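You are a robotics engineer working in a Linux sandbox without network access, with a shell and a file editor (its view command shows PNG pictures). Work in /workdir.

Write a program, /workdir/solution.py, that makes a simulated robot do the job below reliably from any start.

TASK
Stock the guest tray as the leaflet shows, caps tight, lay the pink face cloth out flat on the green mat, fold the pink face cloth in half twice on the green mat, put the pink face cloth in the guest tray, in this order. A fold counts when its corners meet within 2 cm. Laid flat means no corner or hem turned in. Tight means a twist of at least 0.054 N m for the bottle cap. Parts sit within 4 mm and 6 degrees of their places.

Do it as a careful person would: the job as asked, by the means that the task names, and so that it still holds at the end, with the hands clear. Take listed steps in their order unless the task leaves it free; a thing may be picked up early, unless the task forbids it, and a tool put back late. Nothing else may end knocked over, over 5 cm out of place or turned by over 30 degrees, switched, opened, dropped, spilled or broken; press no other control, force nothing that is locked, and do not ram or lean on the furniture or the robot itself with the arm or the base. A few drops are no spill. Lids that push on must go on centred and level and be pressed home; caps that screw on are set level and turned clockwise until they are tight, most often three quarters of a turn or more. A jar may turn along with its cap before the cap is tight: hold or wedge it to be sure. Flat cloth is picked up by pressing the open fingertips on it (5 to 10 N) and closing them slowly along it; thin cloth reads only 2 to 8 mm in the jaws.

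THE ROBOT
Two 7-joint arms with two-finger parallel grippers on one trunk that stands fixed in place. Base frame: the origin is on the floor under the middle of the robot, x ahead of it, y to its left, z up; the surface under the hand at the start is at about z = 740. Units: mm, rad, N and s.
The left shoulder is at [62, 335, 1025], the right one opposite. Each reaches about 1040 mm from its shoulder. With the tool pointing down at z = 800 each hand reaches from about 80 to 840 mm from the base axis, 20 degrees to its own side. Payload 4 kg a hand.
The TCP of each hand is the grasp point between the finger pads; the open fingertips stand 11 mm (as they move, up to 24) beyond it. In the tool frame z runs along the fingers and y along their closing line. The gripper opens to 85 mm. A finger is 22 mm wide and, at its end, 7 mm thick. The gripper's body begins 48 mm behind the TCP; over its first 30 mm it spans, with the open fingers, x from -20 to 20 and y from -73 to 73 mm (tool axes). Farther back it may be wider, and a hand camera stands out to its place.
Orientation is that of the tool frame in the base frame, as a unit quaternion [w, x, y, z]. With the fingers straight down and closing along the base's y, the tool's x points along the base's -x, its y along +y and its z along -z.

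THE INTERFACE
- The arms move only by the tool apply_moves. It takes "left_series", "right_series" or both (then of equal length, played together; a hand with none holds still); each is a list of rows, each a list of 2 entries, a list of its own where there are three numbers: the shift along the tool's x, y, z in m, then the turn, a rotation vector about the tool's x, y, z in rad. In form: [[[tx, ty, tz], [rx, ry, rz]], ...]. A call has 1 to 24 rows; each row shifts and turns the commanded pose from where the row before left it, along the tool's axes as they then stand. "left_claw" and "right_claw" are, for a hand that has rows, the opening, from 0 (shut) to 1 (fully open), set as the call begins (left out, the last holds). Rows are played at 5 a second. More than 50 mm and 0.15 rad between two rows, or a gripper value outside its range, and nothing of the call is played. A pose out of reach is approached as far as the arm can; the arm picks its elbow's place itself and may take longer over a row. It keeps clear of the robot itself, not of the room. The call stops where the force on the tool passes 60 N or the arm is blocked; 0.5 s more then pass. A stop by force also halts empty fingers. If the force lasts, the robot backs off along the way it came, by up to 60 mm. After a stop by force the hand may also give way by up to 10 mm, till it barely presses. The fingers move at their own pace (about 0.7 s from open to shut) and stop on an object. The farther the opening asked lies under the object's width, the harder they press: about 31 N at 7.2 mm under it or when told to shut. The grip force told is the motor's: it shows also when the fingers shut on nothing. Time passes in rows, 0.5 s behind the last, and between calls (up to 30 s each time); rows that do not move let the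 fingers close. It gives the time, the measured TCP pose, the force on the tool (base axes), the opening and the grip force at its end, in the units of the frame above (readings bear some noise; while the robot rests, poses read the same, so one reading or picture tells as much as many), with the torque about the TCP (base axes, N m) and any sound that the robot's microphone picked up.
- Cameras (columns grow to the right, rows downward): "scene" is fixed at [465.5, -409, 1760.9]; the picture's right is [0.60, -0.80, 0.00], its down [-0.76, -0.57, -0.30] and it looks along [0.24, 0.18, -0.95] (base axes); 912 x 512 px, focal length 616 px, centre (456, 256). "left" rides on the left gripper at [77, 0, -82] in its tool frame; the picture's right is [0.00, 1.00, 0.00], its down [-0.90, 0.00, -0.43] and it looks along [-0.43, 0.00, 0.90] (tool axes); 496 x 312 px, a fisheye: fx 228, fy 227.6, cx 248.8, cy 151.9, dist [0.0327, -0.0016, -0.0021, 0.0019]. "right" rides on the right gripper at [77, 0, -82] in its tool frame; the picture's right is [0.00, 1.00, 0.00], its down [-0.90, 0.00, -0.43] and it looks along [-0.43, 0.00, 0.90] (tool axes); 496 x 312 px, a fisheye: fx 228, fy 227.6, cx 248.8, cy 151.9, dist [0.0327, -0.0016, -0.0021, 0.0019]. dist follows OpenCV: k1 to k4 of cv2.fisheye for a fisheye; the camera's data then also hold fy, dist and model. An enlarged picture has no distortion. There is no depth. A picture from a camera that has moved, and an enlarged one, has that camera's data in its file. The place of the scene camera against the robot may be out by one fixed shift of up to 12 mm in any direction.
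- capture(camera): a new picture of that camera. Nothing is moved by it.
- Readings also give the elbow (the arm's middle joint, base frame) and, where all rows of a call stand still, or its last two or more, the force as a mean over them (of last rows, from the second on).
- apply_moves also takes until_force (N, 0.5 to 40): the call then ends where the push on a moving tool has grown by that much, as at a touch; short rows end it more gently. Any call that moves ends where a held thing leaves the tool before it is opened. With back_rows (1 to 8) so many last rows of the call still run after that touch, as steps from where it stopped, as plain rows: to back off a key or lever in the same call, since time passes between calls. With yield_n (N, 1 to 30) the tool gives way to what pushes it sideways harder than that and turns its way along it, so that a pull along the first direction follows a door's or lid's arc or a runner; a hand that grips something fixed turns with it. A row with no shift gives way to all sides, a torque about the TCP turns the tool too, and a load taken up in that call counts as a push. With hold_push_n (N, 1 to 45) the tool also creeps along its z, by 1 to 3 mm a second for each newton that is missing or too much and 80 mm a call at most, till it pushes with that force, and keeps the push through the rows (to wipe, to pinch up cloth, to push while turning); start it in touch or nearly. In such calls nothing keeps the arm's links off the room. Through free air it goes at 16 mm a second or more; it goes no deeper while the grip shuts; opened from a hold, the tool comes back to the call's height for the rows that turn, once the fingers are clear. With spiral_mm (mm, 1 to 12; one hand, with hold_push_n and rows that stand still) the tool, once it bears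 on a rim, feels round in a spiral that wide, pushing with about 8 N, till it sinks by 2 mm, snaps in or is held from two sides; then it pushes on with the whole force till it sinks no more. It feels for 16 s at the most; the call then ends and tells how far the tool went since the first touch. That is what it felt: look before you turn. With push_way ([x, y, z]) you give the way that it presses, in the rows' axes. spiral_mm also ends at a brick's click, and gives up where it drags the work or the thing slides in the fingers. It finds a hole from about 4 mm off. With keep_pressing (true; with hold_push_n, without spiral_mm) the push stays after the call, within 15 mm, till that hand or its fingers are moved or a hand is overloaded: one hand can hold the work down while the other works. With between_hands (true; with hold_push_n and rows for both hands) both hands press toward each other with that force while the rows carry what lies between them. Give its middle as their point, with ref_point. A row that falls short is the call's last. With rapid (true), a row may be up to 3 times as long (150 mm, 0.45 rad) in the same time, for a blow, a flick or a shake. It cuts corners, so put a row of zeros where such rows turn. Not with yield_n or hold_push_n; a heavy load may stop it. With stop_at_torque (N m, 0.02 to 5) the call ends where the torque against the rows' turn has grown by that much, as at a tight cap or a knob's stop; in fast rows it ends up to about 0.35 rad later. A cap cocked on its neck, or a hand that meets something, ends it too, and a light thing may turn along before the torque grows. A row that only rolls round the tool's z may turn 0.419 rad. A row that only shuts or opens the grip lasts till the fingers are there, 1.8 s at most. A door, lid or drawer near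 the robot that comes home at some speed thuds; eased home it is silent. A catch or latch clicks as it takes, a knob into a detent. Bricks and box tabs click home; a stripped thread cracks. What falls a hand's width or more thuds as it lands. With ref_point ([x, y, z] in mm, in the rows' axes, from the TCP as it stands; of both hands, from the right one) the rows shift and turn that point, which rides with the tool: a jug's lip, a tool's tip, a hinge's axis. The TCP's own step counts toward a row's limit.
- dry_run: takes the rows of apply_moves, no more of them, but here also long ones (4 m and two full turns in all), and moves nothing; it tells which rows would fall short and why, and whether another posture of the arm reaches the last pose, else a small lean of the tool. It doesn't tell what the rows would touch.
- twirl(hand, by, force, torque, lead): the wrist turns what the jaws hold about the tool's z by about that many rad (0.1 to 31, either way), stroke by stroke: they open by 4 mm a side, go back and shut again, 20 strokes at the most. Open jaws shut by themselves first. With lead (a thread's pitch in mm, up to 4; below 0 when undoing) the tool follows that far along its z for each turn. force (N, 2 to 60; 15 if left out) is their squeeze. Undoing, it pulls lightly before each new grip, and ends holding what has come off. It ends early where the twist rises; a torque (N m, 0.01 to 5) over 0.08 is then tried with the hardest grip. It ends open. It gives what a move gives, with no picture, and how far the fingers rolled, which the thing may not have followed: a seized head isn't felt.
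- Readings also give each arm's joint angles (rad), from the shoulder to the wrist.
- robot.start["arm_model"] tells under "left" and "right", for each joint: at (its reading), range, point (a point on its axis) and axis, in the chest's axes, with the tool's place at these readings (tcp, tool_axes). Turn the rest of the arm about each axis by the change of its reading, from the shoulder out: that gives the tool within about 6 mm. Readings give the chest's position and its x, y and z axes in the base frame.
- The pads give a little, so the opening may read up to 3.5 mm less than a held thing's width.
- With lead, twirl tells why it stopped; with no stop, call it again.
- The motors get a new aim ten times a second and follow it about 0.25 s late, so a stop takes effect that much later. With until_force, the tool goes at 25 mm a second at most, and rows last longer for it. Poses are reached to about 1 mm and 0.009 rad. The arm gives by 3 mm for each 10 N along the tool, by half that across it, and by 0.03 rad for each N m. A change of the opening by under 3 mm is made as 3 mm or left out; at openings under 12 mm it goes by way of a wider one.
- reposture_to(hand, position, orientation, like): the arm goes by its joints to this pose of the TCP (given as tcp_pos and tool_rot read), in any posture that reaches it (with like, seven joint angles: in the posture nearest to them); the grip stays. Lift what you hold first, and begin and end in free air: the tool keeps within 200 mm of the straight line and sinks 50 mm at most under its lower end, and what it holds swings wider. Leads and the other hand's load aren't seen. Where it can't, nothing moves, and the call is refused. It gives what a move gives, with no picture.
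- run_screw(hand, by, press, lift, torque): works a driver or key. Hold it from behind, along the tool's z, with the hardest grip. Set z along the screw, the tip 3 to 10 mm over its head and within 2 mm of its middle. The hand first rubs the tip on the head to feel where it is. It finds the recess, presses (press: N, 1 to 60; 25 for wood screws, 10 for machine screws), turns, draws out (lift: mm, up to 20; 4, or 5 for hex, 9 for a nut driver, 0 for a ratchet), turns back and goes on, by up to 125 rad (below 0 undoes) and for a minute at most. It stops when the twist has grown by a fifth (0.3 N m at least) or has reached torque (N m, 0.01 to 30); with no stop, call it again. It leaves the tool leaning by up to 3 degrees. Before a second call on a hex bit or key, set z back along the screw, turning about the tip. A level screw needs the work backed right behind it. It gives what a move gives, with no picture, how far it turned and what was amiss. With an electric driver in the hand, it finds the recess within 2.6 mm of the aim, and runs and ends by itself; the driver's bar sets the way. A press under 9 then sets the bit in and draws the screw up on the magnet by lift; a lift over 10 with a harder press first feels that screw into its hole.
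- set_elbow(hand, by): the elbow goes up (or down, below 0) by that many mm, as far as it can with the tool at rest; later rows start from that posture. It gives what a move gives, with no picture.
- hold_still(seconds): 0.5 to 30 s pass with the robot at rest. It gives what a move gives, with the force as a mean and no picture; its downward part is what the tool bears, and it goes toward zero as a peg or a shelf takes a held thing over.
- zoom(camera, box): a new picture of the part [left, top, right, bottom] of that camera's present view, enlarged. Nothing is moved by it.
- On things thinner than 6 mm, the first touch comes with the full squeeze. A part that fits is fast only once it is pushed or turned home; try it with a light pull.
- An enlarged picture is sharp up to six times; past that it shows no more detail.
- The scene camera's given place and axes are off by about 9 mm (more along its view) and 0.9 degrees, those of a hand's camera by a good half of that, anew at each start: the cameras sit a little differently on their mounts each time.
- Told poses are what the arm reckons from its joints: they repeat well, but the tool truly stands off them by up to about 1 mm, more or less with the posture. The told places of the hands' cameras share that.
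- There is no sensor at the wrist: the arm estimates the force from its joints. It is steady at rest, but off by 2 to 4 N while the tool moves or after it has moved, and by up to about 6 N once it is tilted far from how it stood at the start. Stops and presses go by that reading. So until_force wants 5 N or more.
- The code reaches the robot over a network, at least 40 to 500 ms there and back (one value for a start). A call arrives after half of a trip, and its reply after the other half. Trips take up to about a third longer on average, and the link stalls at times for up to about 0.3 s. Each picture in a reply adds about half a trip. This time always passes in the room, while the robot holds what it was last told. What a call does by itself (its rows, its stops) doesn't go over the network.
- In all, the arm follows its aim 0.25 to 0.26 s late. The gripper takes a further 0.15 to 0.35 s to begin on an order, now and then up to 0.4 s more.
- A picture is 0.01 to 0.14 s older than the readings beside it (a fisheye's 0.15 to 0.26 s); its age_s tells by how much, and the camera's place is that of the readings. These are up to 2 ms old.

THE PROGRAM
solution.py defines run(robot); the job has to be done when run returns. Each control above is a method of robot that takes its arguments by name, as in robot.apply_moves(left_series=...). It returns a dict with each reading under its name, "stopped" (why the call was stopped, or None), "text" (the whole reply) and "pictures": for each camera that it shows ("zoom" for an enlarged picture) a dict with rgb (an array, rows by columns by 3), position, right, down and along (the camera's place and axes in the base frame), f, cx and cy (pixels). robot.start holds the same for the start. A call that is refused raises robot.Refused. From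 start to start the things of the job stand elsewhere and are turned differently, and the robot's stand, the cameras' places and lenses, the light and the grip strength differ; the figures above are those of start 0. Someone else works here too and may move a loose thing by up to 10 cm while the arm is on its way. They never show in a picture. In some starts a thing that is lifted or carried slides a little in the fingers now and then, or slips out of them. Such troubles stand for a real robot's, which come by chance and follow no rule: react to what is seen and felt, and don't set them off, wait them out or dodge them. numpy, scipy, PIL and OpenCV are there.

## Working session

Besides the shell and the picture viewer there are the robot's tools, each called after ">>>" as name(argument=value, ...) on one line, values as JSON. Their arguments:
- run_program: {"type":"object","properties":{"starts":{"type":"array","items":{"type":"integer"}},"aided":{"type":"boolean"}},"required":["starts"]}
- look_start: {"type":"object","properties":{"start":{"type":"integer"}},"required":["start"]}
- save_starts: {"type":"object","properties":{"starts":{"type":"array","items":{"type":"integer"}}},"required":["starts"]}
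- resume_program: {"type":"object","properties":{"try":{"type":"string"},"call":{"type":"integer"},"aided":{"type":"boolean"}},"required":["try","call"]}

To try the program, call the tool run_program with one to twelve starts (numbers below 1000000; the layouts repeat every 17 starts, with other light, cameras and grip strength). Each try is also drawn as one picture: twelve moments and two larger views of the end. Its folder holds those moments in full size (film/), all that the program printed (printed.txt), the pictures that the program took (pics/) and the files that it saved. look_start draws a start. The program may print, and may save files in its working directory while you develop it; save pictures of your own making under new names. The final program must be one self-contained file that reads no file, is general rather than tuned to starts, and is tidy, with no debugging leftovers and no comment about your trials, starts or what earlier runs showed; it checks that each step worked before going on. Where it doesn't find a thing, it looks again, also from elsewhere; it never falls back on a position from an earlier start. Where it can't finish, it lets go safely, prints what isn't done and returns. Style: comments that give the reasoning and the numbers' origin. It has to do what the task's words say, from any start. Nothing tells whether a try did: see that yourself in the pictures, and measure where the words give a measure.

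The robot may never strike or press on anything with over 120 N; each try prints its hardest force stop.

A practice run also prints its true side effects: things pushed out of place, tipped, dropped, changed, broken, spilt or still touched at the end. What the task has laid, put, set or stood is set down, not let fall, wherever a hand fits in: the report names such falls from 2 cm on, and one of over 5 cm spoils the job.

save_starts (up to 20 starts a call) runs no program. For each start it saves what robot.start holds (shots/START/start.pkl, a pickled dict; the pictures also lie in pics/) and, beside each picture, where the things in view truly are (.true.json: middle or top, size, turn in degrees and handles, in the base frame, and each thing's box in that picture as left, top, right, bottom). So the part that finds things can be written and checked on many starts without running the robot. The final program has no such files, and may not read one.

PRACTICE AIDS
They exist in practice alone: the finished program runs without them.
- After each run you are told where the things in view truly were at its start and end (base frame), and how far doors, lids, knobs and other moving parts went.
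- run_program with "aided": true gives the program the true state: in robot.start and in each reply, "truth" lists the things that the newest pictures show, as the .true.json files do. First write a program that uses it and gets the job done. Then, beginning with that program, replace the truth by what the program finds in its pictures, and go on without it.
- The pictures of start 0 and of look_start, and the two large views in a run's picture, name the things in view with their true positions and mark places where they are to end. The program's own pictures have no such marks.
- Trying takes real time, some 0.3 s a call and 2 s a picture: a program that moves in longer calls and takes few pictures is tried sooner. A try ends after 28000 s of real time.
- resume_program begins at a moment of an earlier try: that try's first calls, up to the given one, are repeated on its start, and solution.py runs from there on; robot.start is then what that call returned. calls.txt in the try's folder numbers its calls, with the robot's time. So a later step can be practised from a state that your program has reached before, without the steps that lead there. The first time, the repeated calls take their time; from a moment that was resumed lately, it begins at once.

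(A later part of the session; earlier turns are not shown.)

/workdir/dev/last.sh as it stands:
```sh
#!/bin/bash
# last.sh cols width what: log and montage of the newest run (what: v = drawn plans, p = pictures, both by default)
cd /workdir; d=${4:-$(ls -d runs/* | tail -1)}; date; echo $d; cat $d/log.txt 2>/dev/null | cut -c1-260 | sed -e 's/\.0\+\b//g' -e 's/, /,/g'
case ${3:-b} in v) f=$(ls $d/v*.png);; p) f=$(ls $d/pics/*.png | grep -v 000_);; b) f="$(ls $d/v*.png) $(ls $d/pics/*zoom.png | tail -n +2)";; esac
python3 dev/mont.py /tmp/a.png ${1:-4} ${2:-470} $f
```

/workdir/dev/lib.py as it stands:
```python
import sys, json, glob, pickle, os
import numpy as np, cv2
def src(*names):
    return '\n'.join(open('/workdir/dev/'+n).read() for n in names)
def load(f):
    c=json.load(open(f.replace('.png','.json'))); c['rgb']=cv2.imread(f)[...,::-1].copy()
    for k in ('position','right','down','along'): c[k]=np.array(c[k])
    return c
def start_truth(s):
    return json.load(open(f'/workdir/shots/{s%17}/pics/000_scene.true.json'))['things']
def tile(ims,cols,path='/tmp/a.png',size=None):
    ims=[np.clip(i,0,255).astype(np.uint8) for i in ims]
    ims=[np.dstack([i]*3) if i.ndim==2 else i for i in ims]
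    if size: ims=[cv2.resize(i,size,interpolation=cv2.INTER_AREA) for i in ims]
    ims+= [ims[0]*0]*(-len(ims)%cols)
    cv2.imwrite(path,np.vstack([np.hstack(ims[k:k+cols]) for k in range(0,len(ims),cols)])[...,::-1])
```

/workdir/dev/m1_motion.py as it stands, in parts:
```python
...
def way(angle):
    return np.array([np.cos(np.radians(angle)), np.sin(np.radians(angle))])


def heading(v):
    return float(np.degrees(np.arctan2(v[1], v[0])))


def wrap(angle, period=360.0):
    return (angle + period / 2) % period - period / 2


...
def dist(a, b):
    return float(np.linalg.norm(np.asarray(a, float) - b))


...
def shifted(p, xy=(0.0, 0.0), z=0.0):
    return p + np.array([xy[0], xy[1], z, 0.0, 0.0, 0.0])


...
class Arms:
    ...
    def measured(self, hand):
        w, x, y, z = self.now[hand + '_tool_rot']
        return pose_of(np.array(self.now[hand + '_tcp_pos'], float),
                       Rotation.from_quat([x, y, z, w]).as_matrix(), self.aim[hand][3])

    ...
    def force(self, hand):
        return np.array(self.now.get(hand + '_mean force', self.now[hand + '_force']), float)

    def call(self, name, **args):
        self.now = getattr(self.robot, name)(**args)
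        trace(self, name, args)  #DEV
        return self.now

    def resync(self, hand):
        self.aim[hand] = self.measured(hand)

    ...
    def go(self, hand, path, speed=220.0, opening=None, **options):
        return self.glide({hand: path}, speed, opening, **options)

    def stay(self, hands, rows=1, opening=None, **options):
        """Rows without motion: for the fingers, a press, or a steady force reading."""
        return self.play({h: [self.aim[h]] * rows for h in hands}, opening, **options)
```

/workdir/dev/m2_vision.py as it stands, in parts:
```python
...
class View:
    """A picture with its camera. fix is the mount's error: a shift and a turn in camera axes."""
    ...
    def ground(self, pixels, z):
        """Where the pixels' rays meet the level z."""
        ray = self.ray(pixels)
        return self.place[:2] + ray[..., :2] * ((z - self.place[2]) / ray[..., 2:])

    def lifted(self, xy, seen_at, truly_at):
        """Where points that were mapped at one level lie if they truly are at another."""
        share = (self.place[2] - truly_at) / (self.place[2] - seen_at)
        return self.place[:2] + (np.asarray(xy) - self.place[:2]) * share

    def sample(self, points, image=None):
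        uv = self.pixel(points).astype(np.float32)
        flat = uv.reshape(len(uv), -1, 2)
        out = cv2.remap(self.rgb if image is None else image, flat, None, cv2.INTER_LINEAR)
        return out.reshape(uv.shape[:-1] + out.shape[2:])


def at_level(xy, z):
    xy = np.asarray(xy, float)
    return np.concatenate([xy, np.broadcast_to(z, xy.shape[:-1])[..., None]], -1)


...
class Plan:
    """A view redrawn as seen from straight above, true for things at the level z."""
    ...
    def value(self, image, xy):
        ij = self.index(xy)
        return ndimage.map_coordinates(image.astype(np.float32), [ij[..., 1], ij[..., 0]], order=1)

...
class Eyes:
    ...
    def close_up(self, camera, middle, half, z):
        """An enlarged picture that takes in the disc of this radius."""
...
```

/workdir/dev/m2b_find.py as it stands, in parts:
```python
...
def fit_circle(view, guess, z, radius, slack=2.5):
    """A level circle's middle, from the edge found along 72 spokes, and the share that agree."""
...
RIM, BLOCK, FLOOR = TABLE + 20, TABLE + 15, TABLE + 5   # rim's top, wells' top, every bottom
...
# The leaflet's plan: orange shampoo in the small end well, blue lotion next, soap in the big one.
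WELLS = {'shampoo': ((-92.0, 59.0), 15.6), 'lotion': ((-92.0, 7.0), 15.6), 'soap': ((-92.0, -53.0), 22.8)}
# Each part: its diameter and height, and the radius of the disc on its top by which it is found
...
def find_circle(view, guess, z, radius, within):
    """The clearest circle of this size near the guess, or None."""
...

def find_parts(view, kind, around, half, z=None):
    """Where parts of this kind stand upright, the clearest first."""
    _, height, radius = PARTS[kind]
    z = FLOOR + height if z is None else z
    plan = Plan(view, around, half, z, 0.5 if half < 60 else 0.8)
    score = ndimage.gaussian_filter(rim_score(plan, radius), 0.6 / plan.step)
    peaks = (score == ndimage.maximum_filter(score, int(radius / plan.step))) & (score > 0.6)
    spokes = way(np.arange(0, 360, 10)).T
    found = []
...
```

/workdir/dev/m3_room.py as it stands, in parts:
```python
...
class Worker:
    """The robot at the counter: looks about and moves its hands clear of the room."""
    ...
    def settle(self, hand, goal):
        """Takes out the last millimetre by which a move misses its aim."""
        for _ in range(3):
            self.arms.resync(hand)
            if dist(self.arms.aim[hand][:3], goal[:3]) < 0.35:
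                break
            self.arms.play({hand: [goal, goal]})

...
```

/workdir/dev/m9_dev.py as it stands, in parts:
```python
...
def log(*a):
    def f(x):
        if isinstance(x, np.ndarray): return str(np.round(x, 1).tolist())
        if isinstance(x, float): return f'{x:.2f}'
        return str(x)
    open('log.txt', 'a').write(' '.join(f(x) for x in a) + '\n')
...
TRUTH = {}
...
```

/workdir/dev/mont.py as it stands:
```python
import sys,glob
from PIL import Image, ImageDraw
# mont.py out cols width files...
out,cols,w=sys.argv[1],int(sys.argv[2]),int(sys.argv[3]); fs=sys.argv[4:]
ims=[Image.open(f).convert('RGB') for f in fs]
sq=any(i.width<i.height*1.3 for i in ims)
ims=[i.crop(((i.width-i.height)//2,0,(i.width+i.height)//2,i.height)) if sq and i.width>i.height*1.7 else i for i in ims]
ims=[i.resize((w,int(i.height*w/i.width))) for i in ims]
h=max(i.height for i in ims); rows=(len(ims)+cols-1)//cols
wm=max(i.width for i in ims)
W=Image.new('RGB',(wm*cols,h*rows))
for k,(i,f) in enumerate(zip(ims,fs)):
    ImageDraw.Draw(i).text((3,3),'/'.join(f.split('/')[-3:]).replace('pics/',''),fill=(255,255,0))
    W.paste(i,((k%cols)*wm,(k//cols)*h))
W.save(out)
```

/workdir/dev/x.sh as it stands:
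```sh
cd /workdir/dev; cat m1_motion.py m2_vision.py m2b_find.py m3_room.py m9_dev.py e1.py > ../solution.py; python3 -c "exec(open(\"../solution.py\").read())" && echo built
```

View /tmp/a.png

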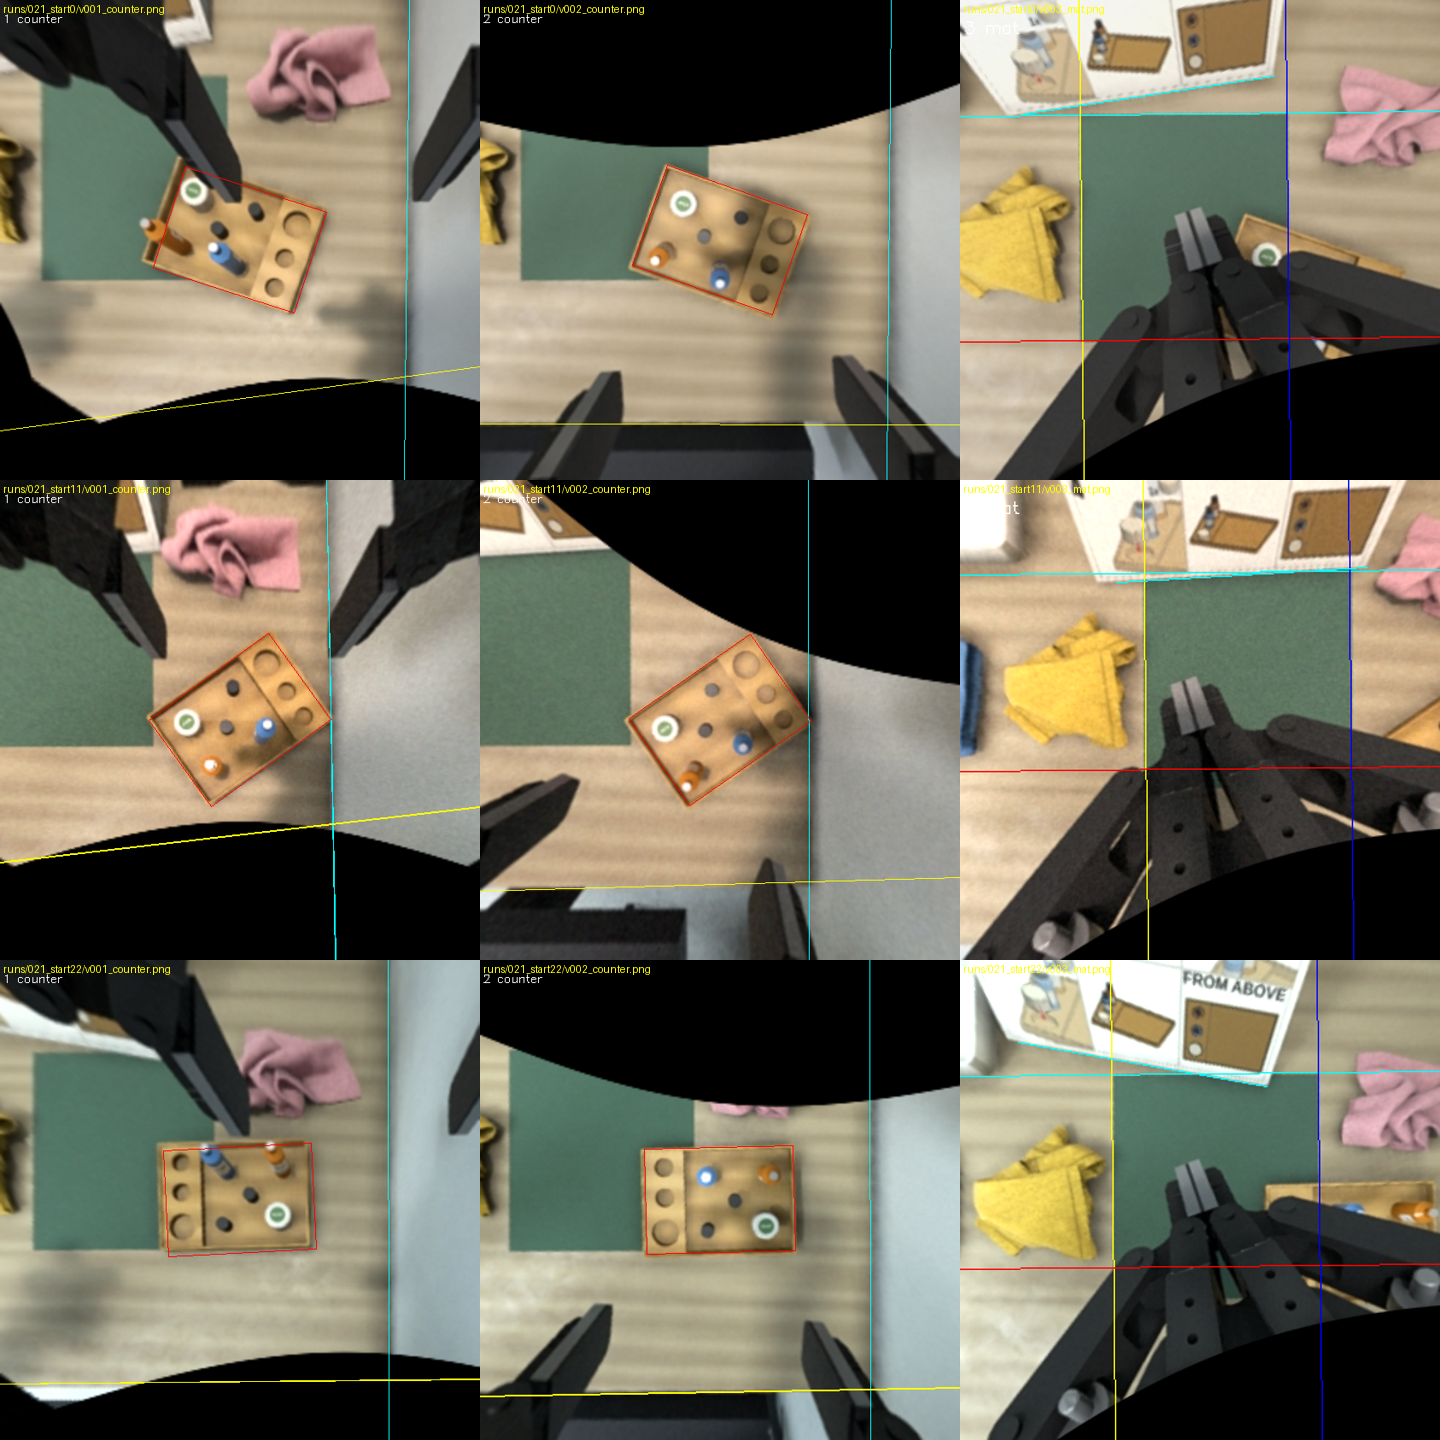

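```bash
cd /workdir && tail -8 runs/021_start0/calls.txt | cut -c1-200; grep -n twirl -B3 runs/021_start22/calls.txt | cut -c1-200; python3 dev/mont.py /tmp/a.png 4 400 $(ls runs/021_start22/pics/*zoom.png | sed -n '7,26p')
```

```text
80 101.7 s apply_moves
81 104.1 s apply_moves
82 105.1 s apply_moves
83 105.2 s zoom
84 107.5 s apply_moves
85 142.9 s twirl
86 144.5 s apply_moves
87 144.6 s zoom
86-86 169.8 s apply_moves
87-87 170.4 s zoom
88-88 173.4 s apply_moves
89:89 208.4 s twirl
```

View /tmp/a.png

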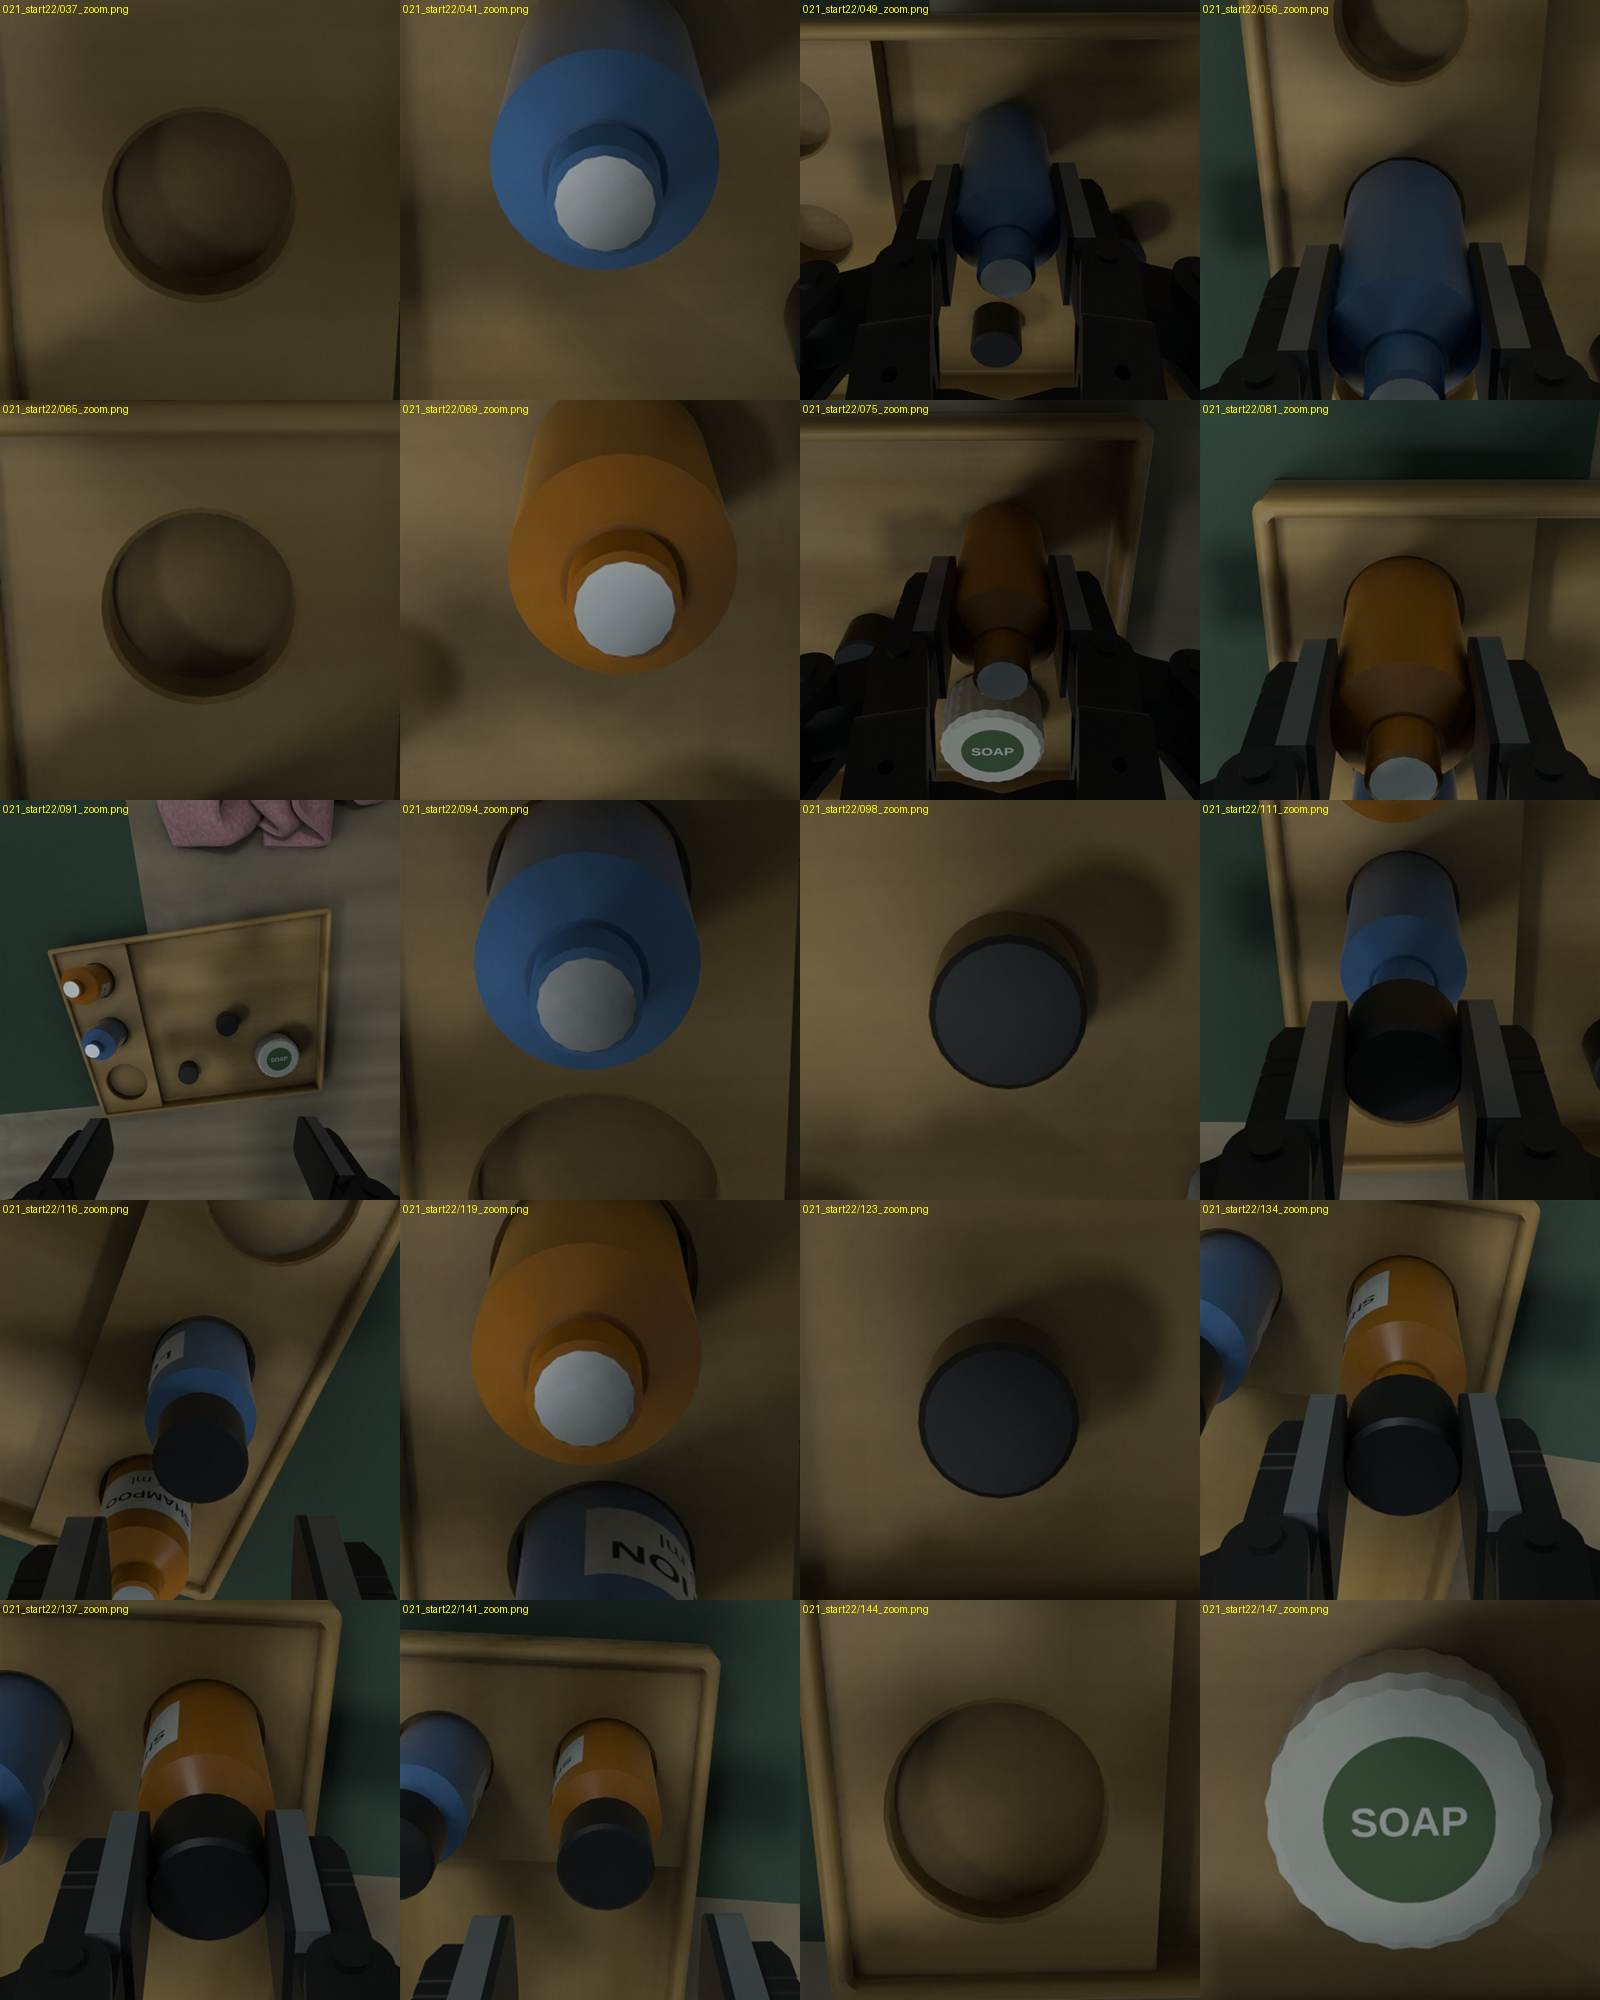

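```bash
cd /workdir && cp dev/e1.py dev/e_stock1.py && cat > dev/e1.py <<'E'
def run(robot):
    w=Worker(robot); a=w.arms; e=w.eyes; h='right'
    a.resync(h); p0=a.aim[h].copy(); neck=p0[:2]
    def rep(tag):
        e.close_up(h,neck,45,800)
        c=min(TRUTH['bottle cap'],key=lambda t:dist(t['centre'][:2],neck)); b=TRUTH['little lotion bottle'][0]
        log(tag,a.measured(h)-p0,a.force(h),a.now[h+'_torque'][2],'cap',c['centre'][2],c['yaw'],c['tilt'],'bottle',b['yaw'],b['tilt'],'rel',wrap(c['yaw']-b['yaw']))
    rep('set')
    for stroke,(n,F) in enumerate(((4,12),(9,12),(4,25),(3,40))):
        a.stay([h],3,hold_push_n=F,keep_pressing=True); rep('pressed')
        for k in range(n):
            r=a.call('apply_moves',right_series=[[[0,0,0],[0,0,.175]]]*3+[[[0,0,0],[0,0,0]]]*2,hold_push_n=F,keep_pressing=True); a.aim[h][3]-=30; a.resync(h)
            rep('turn')
        if stroke<2:
            a.stay([h],1,opening=32); a.resync(h)
            g=p0.copy(); g[3]+=140
            a.go(h,g); w.settle(h,g); a.stay([h],1,opening=0)
    a.stay([h],1,opening=34); a.resync(h)
    a.go(h,shifted(a.aim[h],z=50),120); rep('end')
E
bash dev/x.sh
```

```text
built
```

>>> resume_program(try="021_start22", call=88, aided=true)

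```text
start 22: the program ran to its end; ended at 280 s after 67 calls; force stops 0; side effects: none; picture: runs/022_start22/film.png
truly, at the start (base frame, mm): guest tray middle [552.0, -374.0, 750.0], turned -89.0 degrees; little shampoo bottle middle [600.0, -455.0, 780.0], turned -89.0 degrees; little lotion bottle middle [597.0, -356.0, 780.0], turned -89.0 degrees; round soap middle [512.0, -452.0, 757.0], turned -89.0 degrees; bottle cap middle [552.0, -402.0, 753.0], turned -89.0 degrees; bottle cap middle [501.0, -355.0, 753.0], turned -89.0 degrees; pink face cloth middle [756.0, -453.0, 760.0], its own corners [[775.0, -377.0, 747.0], [700.0, -442.0, 743.0], [732.0, -596.0, 743.0], [850.0, -390.0, 744.0]], 35% lying open; green mat top [640.0, -165.0, 740.0], turned -90.0 degrees; guest tray inside top [552.0, -407.0, 745.0], turned -89.0 degrees; yellow t-shirt middle [624.0, 104.0, 763.0], its own corners (two of the hem, then the upper outer ends) [[535.0, 85.0, 742.0], [605.0, 26.0, 755.0], [679.0, 17.0, 751.0], [589.0, 206.0, 741.0]], the middle of its top edge [731.0, 72.0, 754.0], 24% lying open
truly, at the end (base frame, mm): guest tray middle [552.0, -371.0, 750.0], turned -88.0 degrees; little shampoo bottle middle [609.0, -276.0, 780.0], turned -80.0 degrees; little lotion bottle middle [557.0, -279.0, 780.0], turned -137.0 degrees; round soap middle [513.0, -450.0, 757.0], turned -88.0 degrees; bottle cap middle [557.0, -279.0, 814.0], turned 80.0 degrees; bottle cap middle [501.0, -352.0, 753.0], turned -88.0 degrees; pink face cloth middle [756.0, -453.0, 760.0], its own corners [[775.0, -377.0, 747.0], [700.0, -442.0, 743.0], [732.0, -596.0, 743.0], [850.0, -390.0, 744.0]], 35% lying open; green mat top [640.0, -165.0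, 740.0], turned -90.0 degrees; guest tray inside top [553.0, -404.0, 745.0], turned -88.0 degrees; folded blue t-shirt middle [611.0, 344.0, 770.0], turned -89.0 degrees; folded blue t-shirt middle [607.0, 337.0, 750.0], turned -91.0 degrees; yellow t-shirt middle [624.0, 104.0, 763.0], its own corners (two of the hem, then the upper outer ends) [[535.0, 85.0, 742.0], [605.0, 26.0, 755.0], [679.0, 17.0, 751.0], [589.0, 206.0, 741.0]], the middle of its top edge [731.0, 72.0, 754.0], 24% lying open; guest tray leaflet middle [932.0, -58.0, 873.0], turned -101.0 degrees
```

```bash
cd /workdir && bash dev/last.sh 6 260 p
```

```text
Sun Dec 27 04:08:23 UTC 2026
runs/022_start22
set [0,0,0,0,0,0] [-0.4,-0.2,0.2] 0.10 cap 818 -76 0 bottle -88 0 rel 12
pressed [1.9,0.4,-0.4,-0.1,0.6,0] [-2.5,-0.5,10.4] 0.08 cap 818 -76 1 bottle -88 1 rel 12
turn [1.7,0.4,-0.9,-30,0.6,-0.2] [-3,-1.6,12.5] 0.08 cap 818 -106 1 bottle -89 1 rel -17
turn [1.7,0.9,-1.6,-60.1,0.5,-0.1] [-1,-0.4,11.6] -0.05 cap 818 -135 0 bottle -89 0 rel -46
turn [2,0.6,-2,-90.1,0.6,0] [-1.7,1.1,11.2] 0.02 cap 817 -165 1 bottle -89 1 rel -76
turn [2.5,0.9,-2.5,-120.2,0.7,0.2] [-1,-0.5,11] 0.05 cap 817 166 0 bottle -89 0 rel -105
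pressed [1.3,1.1,-0.6,139.8,0.1,0] [-1.8,-1.1,10.5] 0.06 cap 817 166 1 bottle -89 1 rel -105
turn [2,1.5,-1,110.1,0.1,-0.1] [-0.5,-0.1,11.7] 0.08 cap 817 136 1 bottle -89 0 rel -135
turn [2.6,1.2,-1.4,80,0.2,-0] [-0.9,2,10.8] 0.13 cap 817 106 1 bottle -90 1 rel -164
turn [3,1.1,-1.9,49.8,0.5,-0.1] [2.1,0.6,12] 0.06 cap 816 76 0 bottle -90 0 rel 166
turn [3.7,0.8,-2.1,19.6,0.5,-0.1] [1.6,-0.3,11.2] 0 cap 816 46 0 bottle -90 0 rel 136
turn [3.2,0.3,-3,-10.5,0.4,-0] [0.7,-1.4,10.9] 0.19 cap 816 16 1 bottle -91 1 rel 107
turn [2.9,-0.2,-3.5,-40.5,0.5,-0.1] [0.4,-2.6,12.1] 0.05 cap 816 -14 1 bottle -91 1 rel 77
turn [2.7,-0.7,-3.7,-70.4,0.3,0.1] [-2.9,-1.6,12.1] 0.07 cap 815 -44 1 bottle -92 1 rel 48
turn [1.6,-0.2,-3.9,-100.7,0.2,0.2] [-2.1,-1.3,13.2] 0.14 cap 815 -74 1 bottle -92 1 rel 18
turn [1.5,0.3,-4.1,-130.9,0.2,0.2] [-2.3,-0.6,12.9] 0.08 cap 815 -104 1 bottle -91 1 rel -13
pressed [2.2,0.4,-4.9,140.1,0.4,0] [-1.5,-0.3,11.2] 0.10 cap 815 -103 0 bottle -91 0 rel -12
turn [3,0.1,-12.7,110,0.3,-0] [-3.7,-0.9,24.4] 0.08 cap 815 -133 1 bottle -94 1 rel -39
turn [2.9,0.3,-12.9,79.6,0.2,-0] [-3.9,-0.5,24.3] 0.08 cap 814 -163 0 bottle -98 0 rel -65
turn [3.1,0.8,-13,49.8,0.3,-0.1] [-2.5,0.9,25.1] 0.15 cap 814 167 0 bottle -109 0 rel -84
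turn [3.9,1.1,-13,19.8,0.8,0.2] [-2.6,-1.1,24.4] 0.08 cap 814 138 1 bottle -115 1 rel -107
pressed [4.3,0.9,-13.2,19.6,0.8,0.2] [-5,-1.3,36.1] 0.16 cap 814 138 1 bottle -115 1 rel -107
turn [7.2,-0.1,-13.6,-10.3,1.3,0] [-4,-1.1,40.2] 0.10 cap 814 123 0 bottle -119 0 rel -118
turn [8.1,-3.1,-13.5,-40.7,1.1,-0.1] [-1.3,-6.6,40.3] 0.04 cap 814 110 0 bottle -125 0 rel -125
turn [6,-6.5,-13.9,-70.7,0.5,-0.1] [-4.7,-10.2,41.2] 0.30 cap 814 81 1 bottle -135 1 rel -144
end [0.8,0.1,11.6,-70.8,0.2,0] [0.1,-0.6,-2.2] 0.07 cap 814 80 0 bottle -137 0 rel -143
```

```bash
cd /workdir && cat > dev/e1.py <<'E'
def run(robot):
    w=Worker(robot); a=w.arms; e=w.eyes; h='right'
    a.resync(h); p0=a.aim[h].copy(); neck=p0[:2]
    def rep(tag):
        e.close_up(h,neck,45,800)
        c=min(TRUTH['bottle cap'],key=lambda t:dist(t['centre'][:2],neck)); b=TRUTH['little lotion bottle'][0]
        log(tag,a.measured(h)-p0,a.force(h),a.now[h+'_torque'][2],a.now[h+'_grip_force'],'cap',c['centre'][2],c['yaw'],c['tilt'],'bottle',b['yaw'],b['tilt'],'rel',wrap(c['yaw']-b['yaw']))
    def turn(deg,F,tag='turn',step=.175,**o):
        n=int(round(np.radians(deg)/step))
        r=a.call('apply_moves',right_series=[[[0,0,0],[0,0,step]]]*n,hold_push_n=F,keep_pressing=True,**o); a.aim[h][3]-=deg; a.resync(h); rep(f'{tag} F{F}')
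    def regrip(dz):
        a.stay([h],1,opening=32); a.resync(h)
        g=shifted(p0,z=dz); g[3]+=140
        a.go(h,g); w.settle(h,g); a.stay([h],1,opening=0)
    a.stay([h],3,hold_push_n=10,keep_pressing=True); turn(120,10)
    regrip(-1); a.stay([h],3,hold_push_n=10,keep_pressing=True); turn(200,10)
    regrip(-2); a.stay([h],3,hold_push_n=10,keep_pressing=True)
    r=a.call('twirl',hand=h,by=0.6,force=40,torque=0.06); a.resync(h); rep('twirl free')
    regrip(-2); a.stay([h],3,hold_push_n=8,keep_pressing=True)
    for k in range(7): turn(40,8)
    regrip(-3); a.stay([h],3,hold_push_n=12,keep_pressing=True)
    for F in (12,12,12,16,16,20,20): turn(40,F)
    regrip(-3); a.stay([h],5,hold_push_n=14,keep_pressing=True)
    r=a.call('twirl',hand=h,by=0.6,force=40,torque=0.06); a.resync(h); rep('twirl tight')
    a.stay([h],1,opening=32); a.resync(h)
    g=shifted(p0,z=22); g[3]+=140
    a.go(h,[shifted(a.aim[h],z=25),g]); a.stay([h],1,opening=0); w.settle(h,g)
    a.go(h,shifted(g,z=-16),15,until_force=6)
    for F in (20,20,30,30,40,40,45):
        a.stay([h],3,hold_push_n=F,keep_pressing=True); turn(40,F,'top')
    a.go(h,shifted(a.aim[h],z=50),120); rep('end')
E
bash dev/x.sh
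```

```text
built
```

>>> resume_program(try="021_start22", call=88, aided=true)

```text
start 22: the program ran to its end; ended at 364 s after 102 calls; force stops 0; side effects: none; picture: runs/023_start22/film.png
truly, at the start (base frame, mm): guest tray middle [552.0, -374.0, 750.0], turned -89.0 degrees; little shampoo bottle middle [600.0, -455.0, 780.0], turned -89.0 degrees; little lotion bottle middle [597.0, -356.0, 780.0], turned -89.0 degrees; round soap middle [512.0, -452.0, 757.0], turned -89.0 degrees; bottle cap middle [552.0, -402.0, 753.0], turned -89.0 degrees; bottle cap middle [501.0, -355.0, 753.0], turned -89.0 degrees; pink face cloth middle [756.0, -453.0, 760.0], its own corners [[775.0, -377.0, 747.0], [700.0, -442.0, 743.0], [732.0, -596.0, 743.0], [850.0, -390.0, 744.0]], 35% lying open; green mat top [640.0, -165.0, 740.0], turned -90.0 degrees; guest tray inside top [552.0, -407.0, 745.0], turned -89.0 degrees; yellow t-shirt middle [624.0, 104.0, 763.0], its own corners (two of the hem, then the upper outer ends) [[535.0, 85.0, 742.0], [605.0, 26.0, 755.0], [679.0, 17.0, 751.0], [589.0, 206.0, 741.0]], the middle of its top edge [731.0, 72.0, 754.0], 24% lying open
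truly, at the end (base frame, mm): guest tray middle [552.0, -369.0, 750.0], turned -88.0 degrees; little shampoo bottle middle [610.0, -275.0, 780.0], turned -80.0 degrees; little lotion bottle middle [558.0, -277.0, 780.0], turned -118.0 degrees; round soap middle [514.0, -449.0, 757.0], turned -89.0 degrees; bottle cap middle [558.0, -277.0, 814.0], turned 73.0 degrees; bottle cap middle [502.0, -350.0, 753.0], turned -88.0 degrees; pink face cloth middle [756.0, -453.0, 760.0], its own corners [[775.0, -377.0, 747.0], [700.0, -442.0, 743.0], [732.0, -596.0, 743.0], [850.0, -390.0, 744.0]], 35% lying open; guest tray inside top [553.0, -403.0, 745.0], turned -88.0 degrees; folded blue t-shirt middle [611.0, 344.0, 770.0], turned -89.0 degrees; folded blue t-shirt middle [607.0, 337.0, 750.0], turned -91.0 degrees; yellow t-shirt middle [624.0, 104.0, 763.0], its own corners (two of the hem, then the upper outer ends) [[535.0, 85.0, 742.0], [605.0, 26.0, 755.0], [679.0, 17.0, 751.0], [589.0, 206.0, 741.0]], the middle of its top edge [731.0, 72.0, 754.0], 24% lying open; guest tray leaflet middle [932.0, -58.0, 873.0], turned -101.0 degrees
```

```bash
cd /workdir && bash dev/last.sh 6 260 p
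```

```text
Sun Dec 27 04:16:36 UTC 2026
runs/023_start22
turn F10 [1.9,0.8,-1.5,-120.1,0.5,0.3] [-1.4,-0.8,10.4] 0 20.30 cap 817 165 1 bottle -90 0 rel -105
turn F10 [2.4,-0.6,-3.2,-60.5,0.5,0.1] [-0.1,-2.1,10.6] 0.20 19.40 cap 815 -36 0 bottle -92 0 rel 56
  ! 221 ['fingers rolled: 0.593','strokes: 1']
twirl free [0.1,-0,-3.4,105.2,-0,-0.3] [0,0.4,-1.3] 0.05 0 cap 816 -70 0 bottle -122 0 rel 52
turn F8 [1.4,0.6,-2.7,100.3,0.2,-0] [-1.1,0.1,8.8] 0.10 19.90 cap 815 -109 0 bottle -122 0 rel 13
turn F8 [1.9,0.4,-2.9,59.9,0.3,-0.1] [1.6,-0.9,6.8] -0.02 19.90 cap 815 -150 0 bottle -123 0 rel -27
turn F8 [2.3,-0,-3.2,19.9,0.3,-0.1] [0.3,0.6,6.3] -0.02 20.10 cap 814 170 0 bottle -123 0 rel -67
turn F8 [2.2,-0.7,-3.6,-20,0.2,-0.2] [1.5,-1.2,5.7] 0.10 19.50 cap 814 131 0 bottle -124 0 rel -105
turn F8 [1.8,-0.7,-4,-60.3,0.4,-0.3] [0.2,-0.6,7.7] 0.05 19.90 cap 814 91 0 bottle -124 0 rel -145
turn F8 [1.4,0.2,-4.7,-100.3,0.1,0.1] [-1.5,-2,7.7] 0.21 20.30 cap 814 54 0 bottle -138 0 rel -168
turn F8 [1.2,0.7,-5.3,-140.6,0.1,0.1] [-0.1,-1.3,6.2] 0.01 19.80 cap 814 16 1 bottle -176 1 rel -168
turn F12 [2.2,0.2,-7.2,99.7,0,-0.1] [-0.3,0.3,10.7] 0.17 19.80 cap 814 -10 0 bottle 158 0 rel -168
turn F12 [2.4,0.2,-8.1,59.9,0.1,0.1] [0.7,-0.9,10.2] 0.13 20.50 cap 814 -46 0 bottle 122 0 rel -168
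turn F12 [2.3,0.2,-8.6,19.8,0.1,0.2] [-0.1,-0.4,13] 0.11 19.80 cap 814 -85 0 bottle 83 0 rel -168
turn F16 [2.6,0.1,-12.1,-20.3,-0.1,0.2] [0.1,0.6,13.4] 0.15 19.20 cap 813 -118 0 bottle 50 0 rel -168
turn F16 [2.5,0.2,-12.3,-60.5,0.2,0.1] [-2.2,-1.1,15.9] 0.19 19.70 cap 813 -158 0 bottle 11 0 rel -169
turn F20 [1.5,-2.1,-12.9,-100.7,0.1,0.1] [-5.1,-3.3,22.2] 0.04 20.10 cap 813 -178 0 bottle -10 1 rel -168
turn F20 [0,-0.7,-12.9,-140.6,-0.2,0.3] [-5.8,-0.3,19.8] 0.09 19.80 cap 814 146 1 bottle -46 1 rel -168
  ! 316.20 ['fingers rolled: 0.593','strokes: 1']
twirl tight [0.3,0.4,-6,105.5,0.3,-0] [-0.8,0.4,0.1] 0.04 0.10 cap 814 117 0 bottle -75 0 rel -168
  ! 330.40 ["stopped in row 8 (right hand): the force on the tool changed by as much as was asked; the commanded pose now lies on the row's line,as far along as the tool got"]
top F20 [2,-0.6,8.4,100.3,0.6,-0] [-2.3,0.1,19.8] 0.15 10.20 cap 813 107 1 bottle -85 1 rel -168
top F20 [3.8,-1.5,8.6,60.3,0.9,-0.4] [-1.2,-2.3,20.2] 0.08 10.10 cap 813 102 0 bottle -90 0 rel -168
top F30 [5.5,-3.4,8.3,19.8,1.4,-0.6] [-0.1,-4.7,28.5] 0.29 9.80 cap 813 96 0 bottle -96 0 rel -168
top F30 [5.7,-5,8.3,-20.4,1.1,-0.2] [-0.5,-5.8,30.6] -0.01 10.10 cap 813 91 1 bottle -101 1 rel -168
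top F40 [5.7,-5.7,8.4,-60.4,1.1,-0.1] [-5.5,-7.9,41.3] 0.17 10.10 cap 813 84 1 bottle -108 1 rel -168
top F40 [5.8,-5.4,8.2,-100.7,1.3,-0.1] [-4.1,-6.3,39.9] 0.35 10.30 cap 813 79 2 bottle -113 2 rel -168
top F45 [6.8,-5.2,8,-140.4,1.4,-0.2] [-5.1,-6.1,46.3] 0.23 10 cap 813 75 1 bottle -117 1 rel -168
end [0.8,-1,30.8,-140.9,0.2,0.1] [0.1,-0.6,-1.9] 0.04 16.60 cap 814 73 0 bottle -118 0 rel -169
```

```bash
cd /workdir && cat > /tmp/t1.py <<'E'
import sys; sys.path.insert(0,'/workdir/dev')
from lib import *
exec(src('m1_motion.py','m2_vision.py','m2b_find.py'))
fix={0:[1.1,-.4,-.1,-.2,.3,.1],11:[2.1,8.3,-3.9,.1,.3,.1],22:[0,2.2,-5.4,.2,.2,.1]}
ims=[]
for s,n,r in ((22,'037',15.6),(22,'065',15.6),(22,'144',22.8),(0,None,15.6),(11,None,15.6)):
    fs=sorted(glob.glob(f'runs/021_start{s}/pics/*zoom.png'))
    f=f'runs/021_start{s}/pics/{n}_zoom.png' if n else fs[6]
    v=View(load(f),np.array(fix[s]))
    g=v.ground(np.array(v.rgb.shape[1::-1])/2,BLOCK)
    m=find_circle(v,g,BLOCK,r,6); print(f,m,fit_circle.radius)
    sp=way(np.arange(0,360,1)).T; radii=np.arange(r-5,r+5,.05)
    st=v.sample(at_level(m+sp[:,None]*radii[:,None],BLOCK)).astype(np.float32)
    t=np.log(cv2.GaussianBlur(st,(0,0),2).mean(2)+4); gr=np.abs(np.gradient(t,.05,axis=1))
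    ims+= [st*160/st.mean(),gr*600]
tile(ims,10)
E
python3 /tmp/t1.py
```

```text
runs/021_start22/pics/037_zoom.png [ 556.56937658 -281.52172955] 15.437665617304392
runs/021_start22/pics/065_zoom.png [ 608.35819625 -280.18925207] 15.504009910605195
runs/021_start22/pics/144_zoom.png [ 494.40799049 -281.28698743] 22.341724776594702
runs/021_start0/pics/033_zoom.png [ 491.01136737 -383.67732169] 15.628992349767879
runs/021_start11/pics/035_zoom.png [ 599.97923002 -616.65730371] 15.453473151862521
```

View /tmp/a.png

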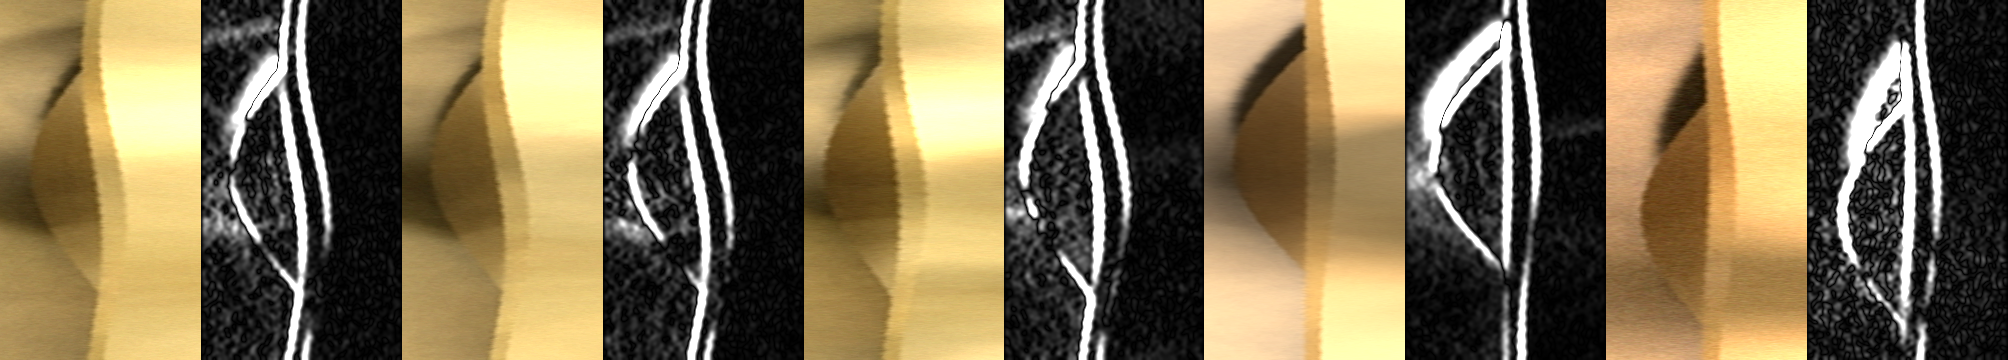

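```bash
cd /workdir && python3 - <<'E'
s=open('dev/m2b_find.py').read()
s=s.replace("""WELLS = {'shampoo': ((-92.0, 59.0), 15.6), 'lotion': ((-92.0, 7.0), 15.6), 'soap': ((-92.0, -53.0), 22.8)}""",
"""# The radii are those halfway down the wells' 1 mm chamfers.
WELLS = {'shampoo': ((-92.0, 59.0), 15.75), 'lotion': ((-92.0, 7.0), 15.75), 'soap': ((-92.0, -53.0), 22.75)}""")
s=s.replace("def find_parts(view,", '''def find_well(view, guess, radius, within):
    """A well's middle, or None. Both edges of the chamfer are fitted: one alone misleads by 0.7 mm."""
    rough = find_circle(view, guess, BLOCK, radius, within)
    if rough is None:
        return None
    plan = Plan(view, rough, radius + 4, BLOCK, 0.125)
    slope = np.linalg.norm(np.gradient(np.log(cv2.blur(plan.grey, (2, 2)) + 4), plan.step), axis=0)
    edge = np.minimum(ndimage.gaussian_filter(slope, 0.7), 0.25)
    spokes = way(np.arange(0, 360, 3)).T
    rings = np.vstack([rough + spokes * (radius + 0.5),
                       view.lifted(rough + spokes * (radius - 0.5), BLOCK - 1, BLOCK)])
    shifts = np.stack(np.meshgrid(*[np.arange(-1.5, 1.51, 0.1)] * 2), -1).reshape(-1, 2)
    return rough + shifts[plan.value(edge, rings + shifts[:, None]).sum(1).argmax()]


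def find_parts(view,''')
s=s.replace("np.log(cv2.blur(plan.grey, (2, 2)) + 4)","np.log(plan.grey + 4)")
open('dev/m2b_find.py','w').write(s)
E
sed -i 's/m=find_circle(v,g,BLOCK,r,6)/m=find_well(v,g,r+.1,6)/' /tmp/t1.py; python3 /tmp/t1.py; cp /tmp/a.png /tmp/b.png
cat > /tmp/t2.py <<'E'
import sys; sys.path.insert(0,'/workdir/dev')
from lib import *
exec(src('m1_motion.py','m2_vision.py','m2b_find.py'))
fs=sorted(glob.glob('runs/022_start22/pics/*zoom.png')); print(len(fs))
ims=[]
az=np.arange(-180,180,.75); zs=np.arange(805,750,-.5)
for f,xy in [(f,(556.5,-279.5)) for f in fs[-26::2]]+[('runs/021_start22/pics/%s_zoom.png'%n,(607.5,-277)) for n in ('134','141')]:
    v=View(load(f),np.array([0,2.2,-5.4,.2,.2,.1]))
    P=np.concatenate([np.broadcast_to(xy+15*way(az).T,(len(zs),len(az),2)),np.broadcast_to(zs[:,None,None],(len(zs),len(az),1))],-1)
    im=v.sample(P).astype(np.float32)*1.8
    im[:,np.abs(wrap(az-heading(v.place[:2]-xy)))>78]*=.3
    im[:6,::40]=255
    ims.append(im)
tile(ims,3)
a=cv2.imread('/tmp/a.png'); b=cv2.imread('/tmp/b.png'); b=cv2.resize(b,(a.shape[1],200)); cv2.imwrite('/tmp/a.png',np.vstack([b,a]))
E
python3 /tmp/t2.py
```

```text
runs/021_start22/pics/037_zoom.png [ 556.02768126 -281.99624113] 15.480872741448819
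runs/021_start22/pics/065_zoom.png [ 607.84414373 -280.68714373] 15.507407835333833
runs/021_start22/pics/144_zoom.png [ 493.74782617 -281.61513114] 22.07686959352161
runs/021_start0/pics/033_zoom.png [ 491.41948464 -383.28389118] 15.637437283086374
runs/021_start11/pics/035_zoom.png [ 600.1316771  -617.03988619] 15.470320334027578
26
```

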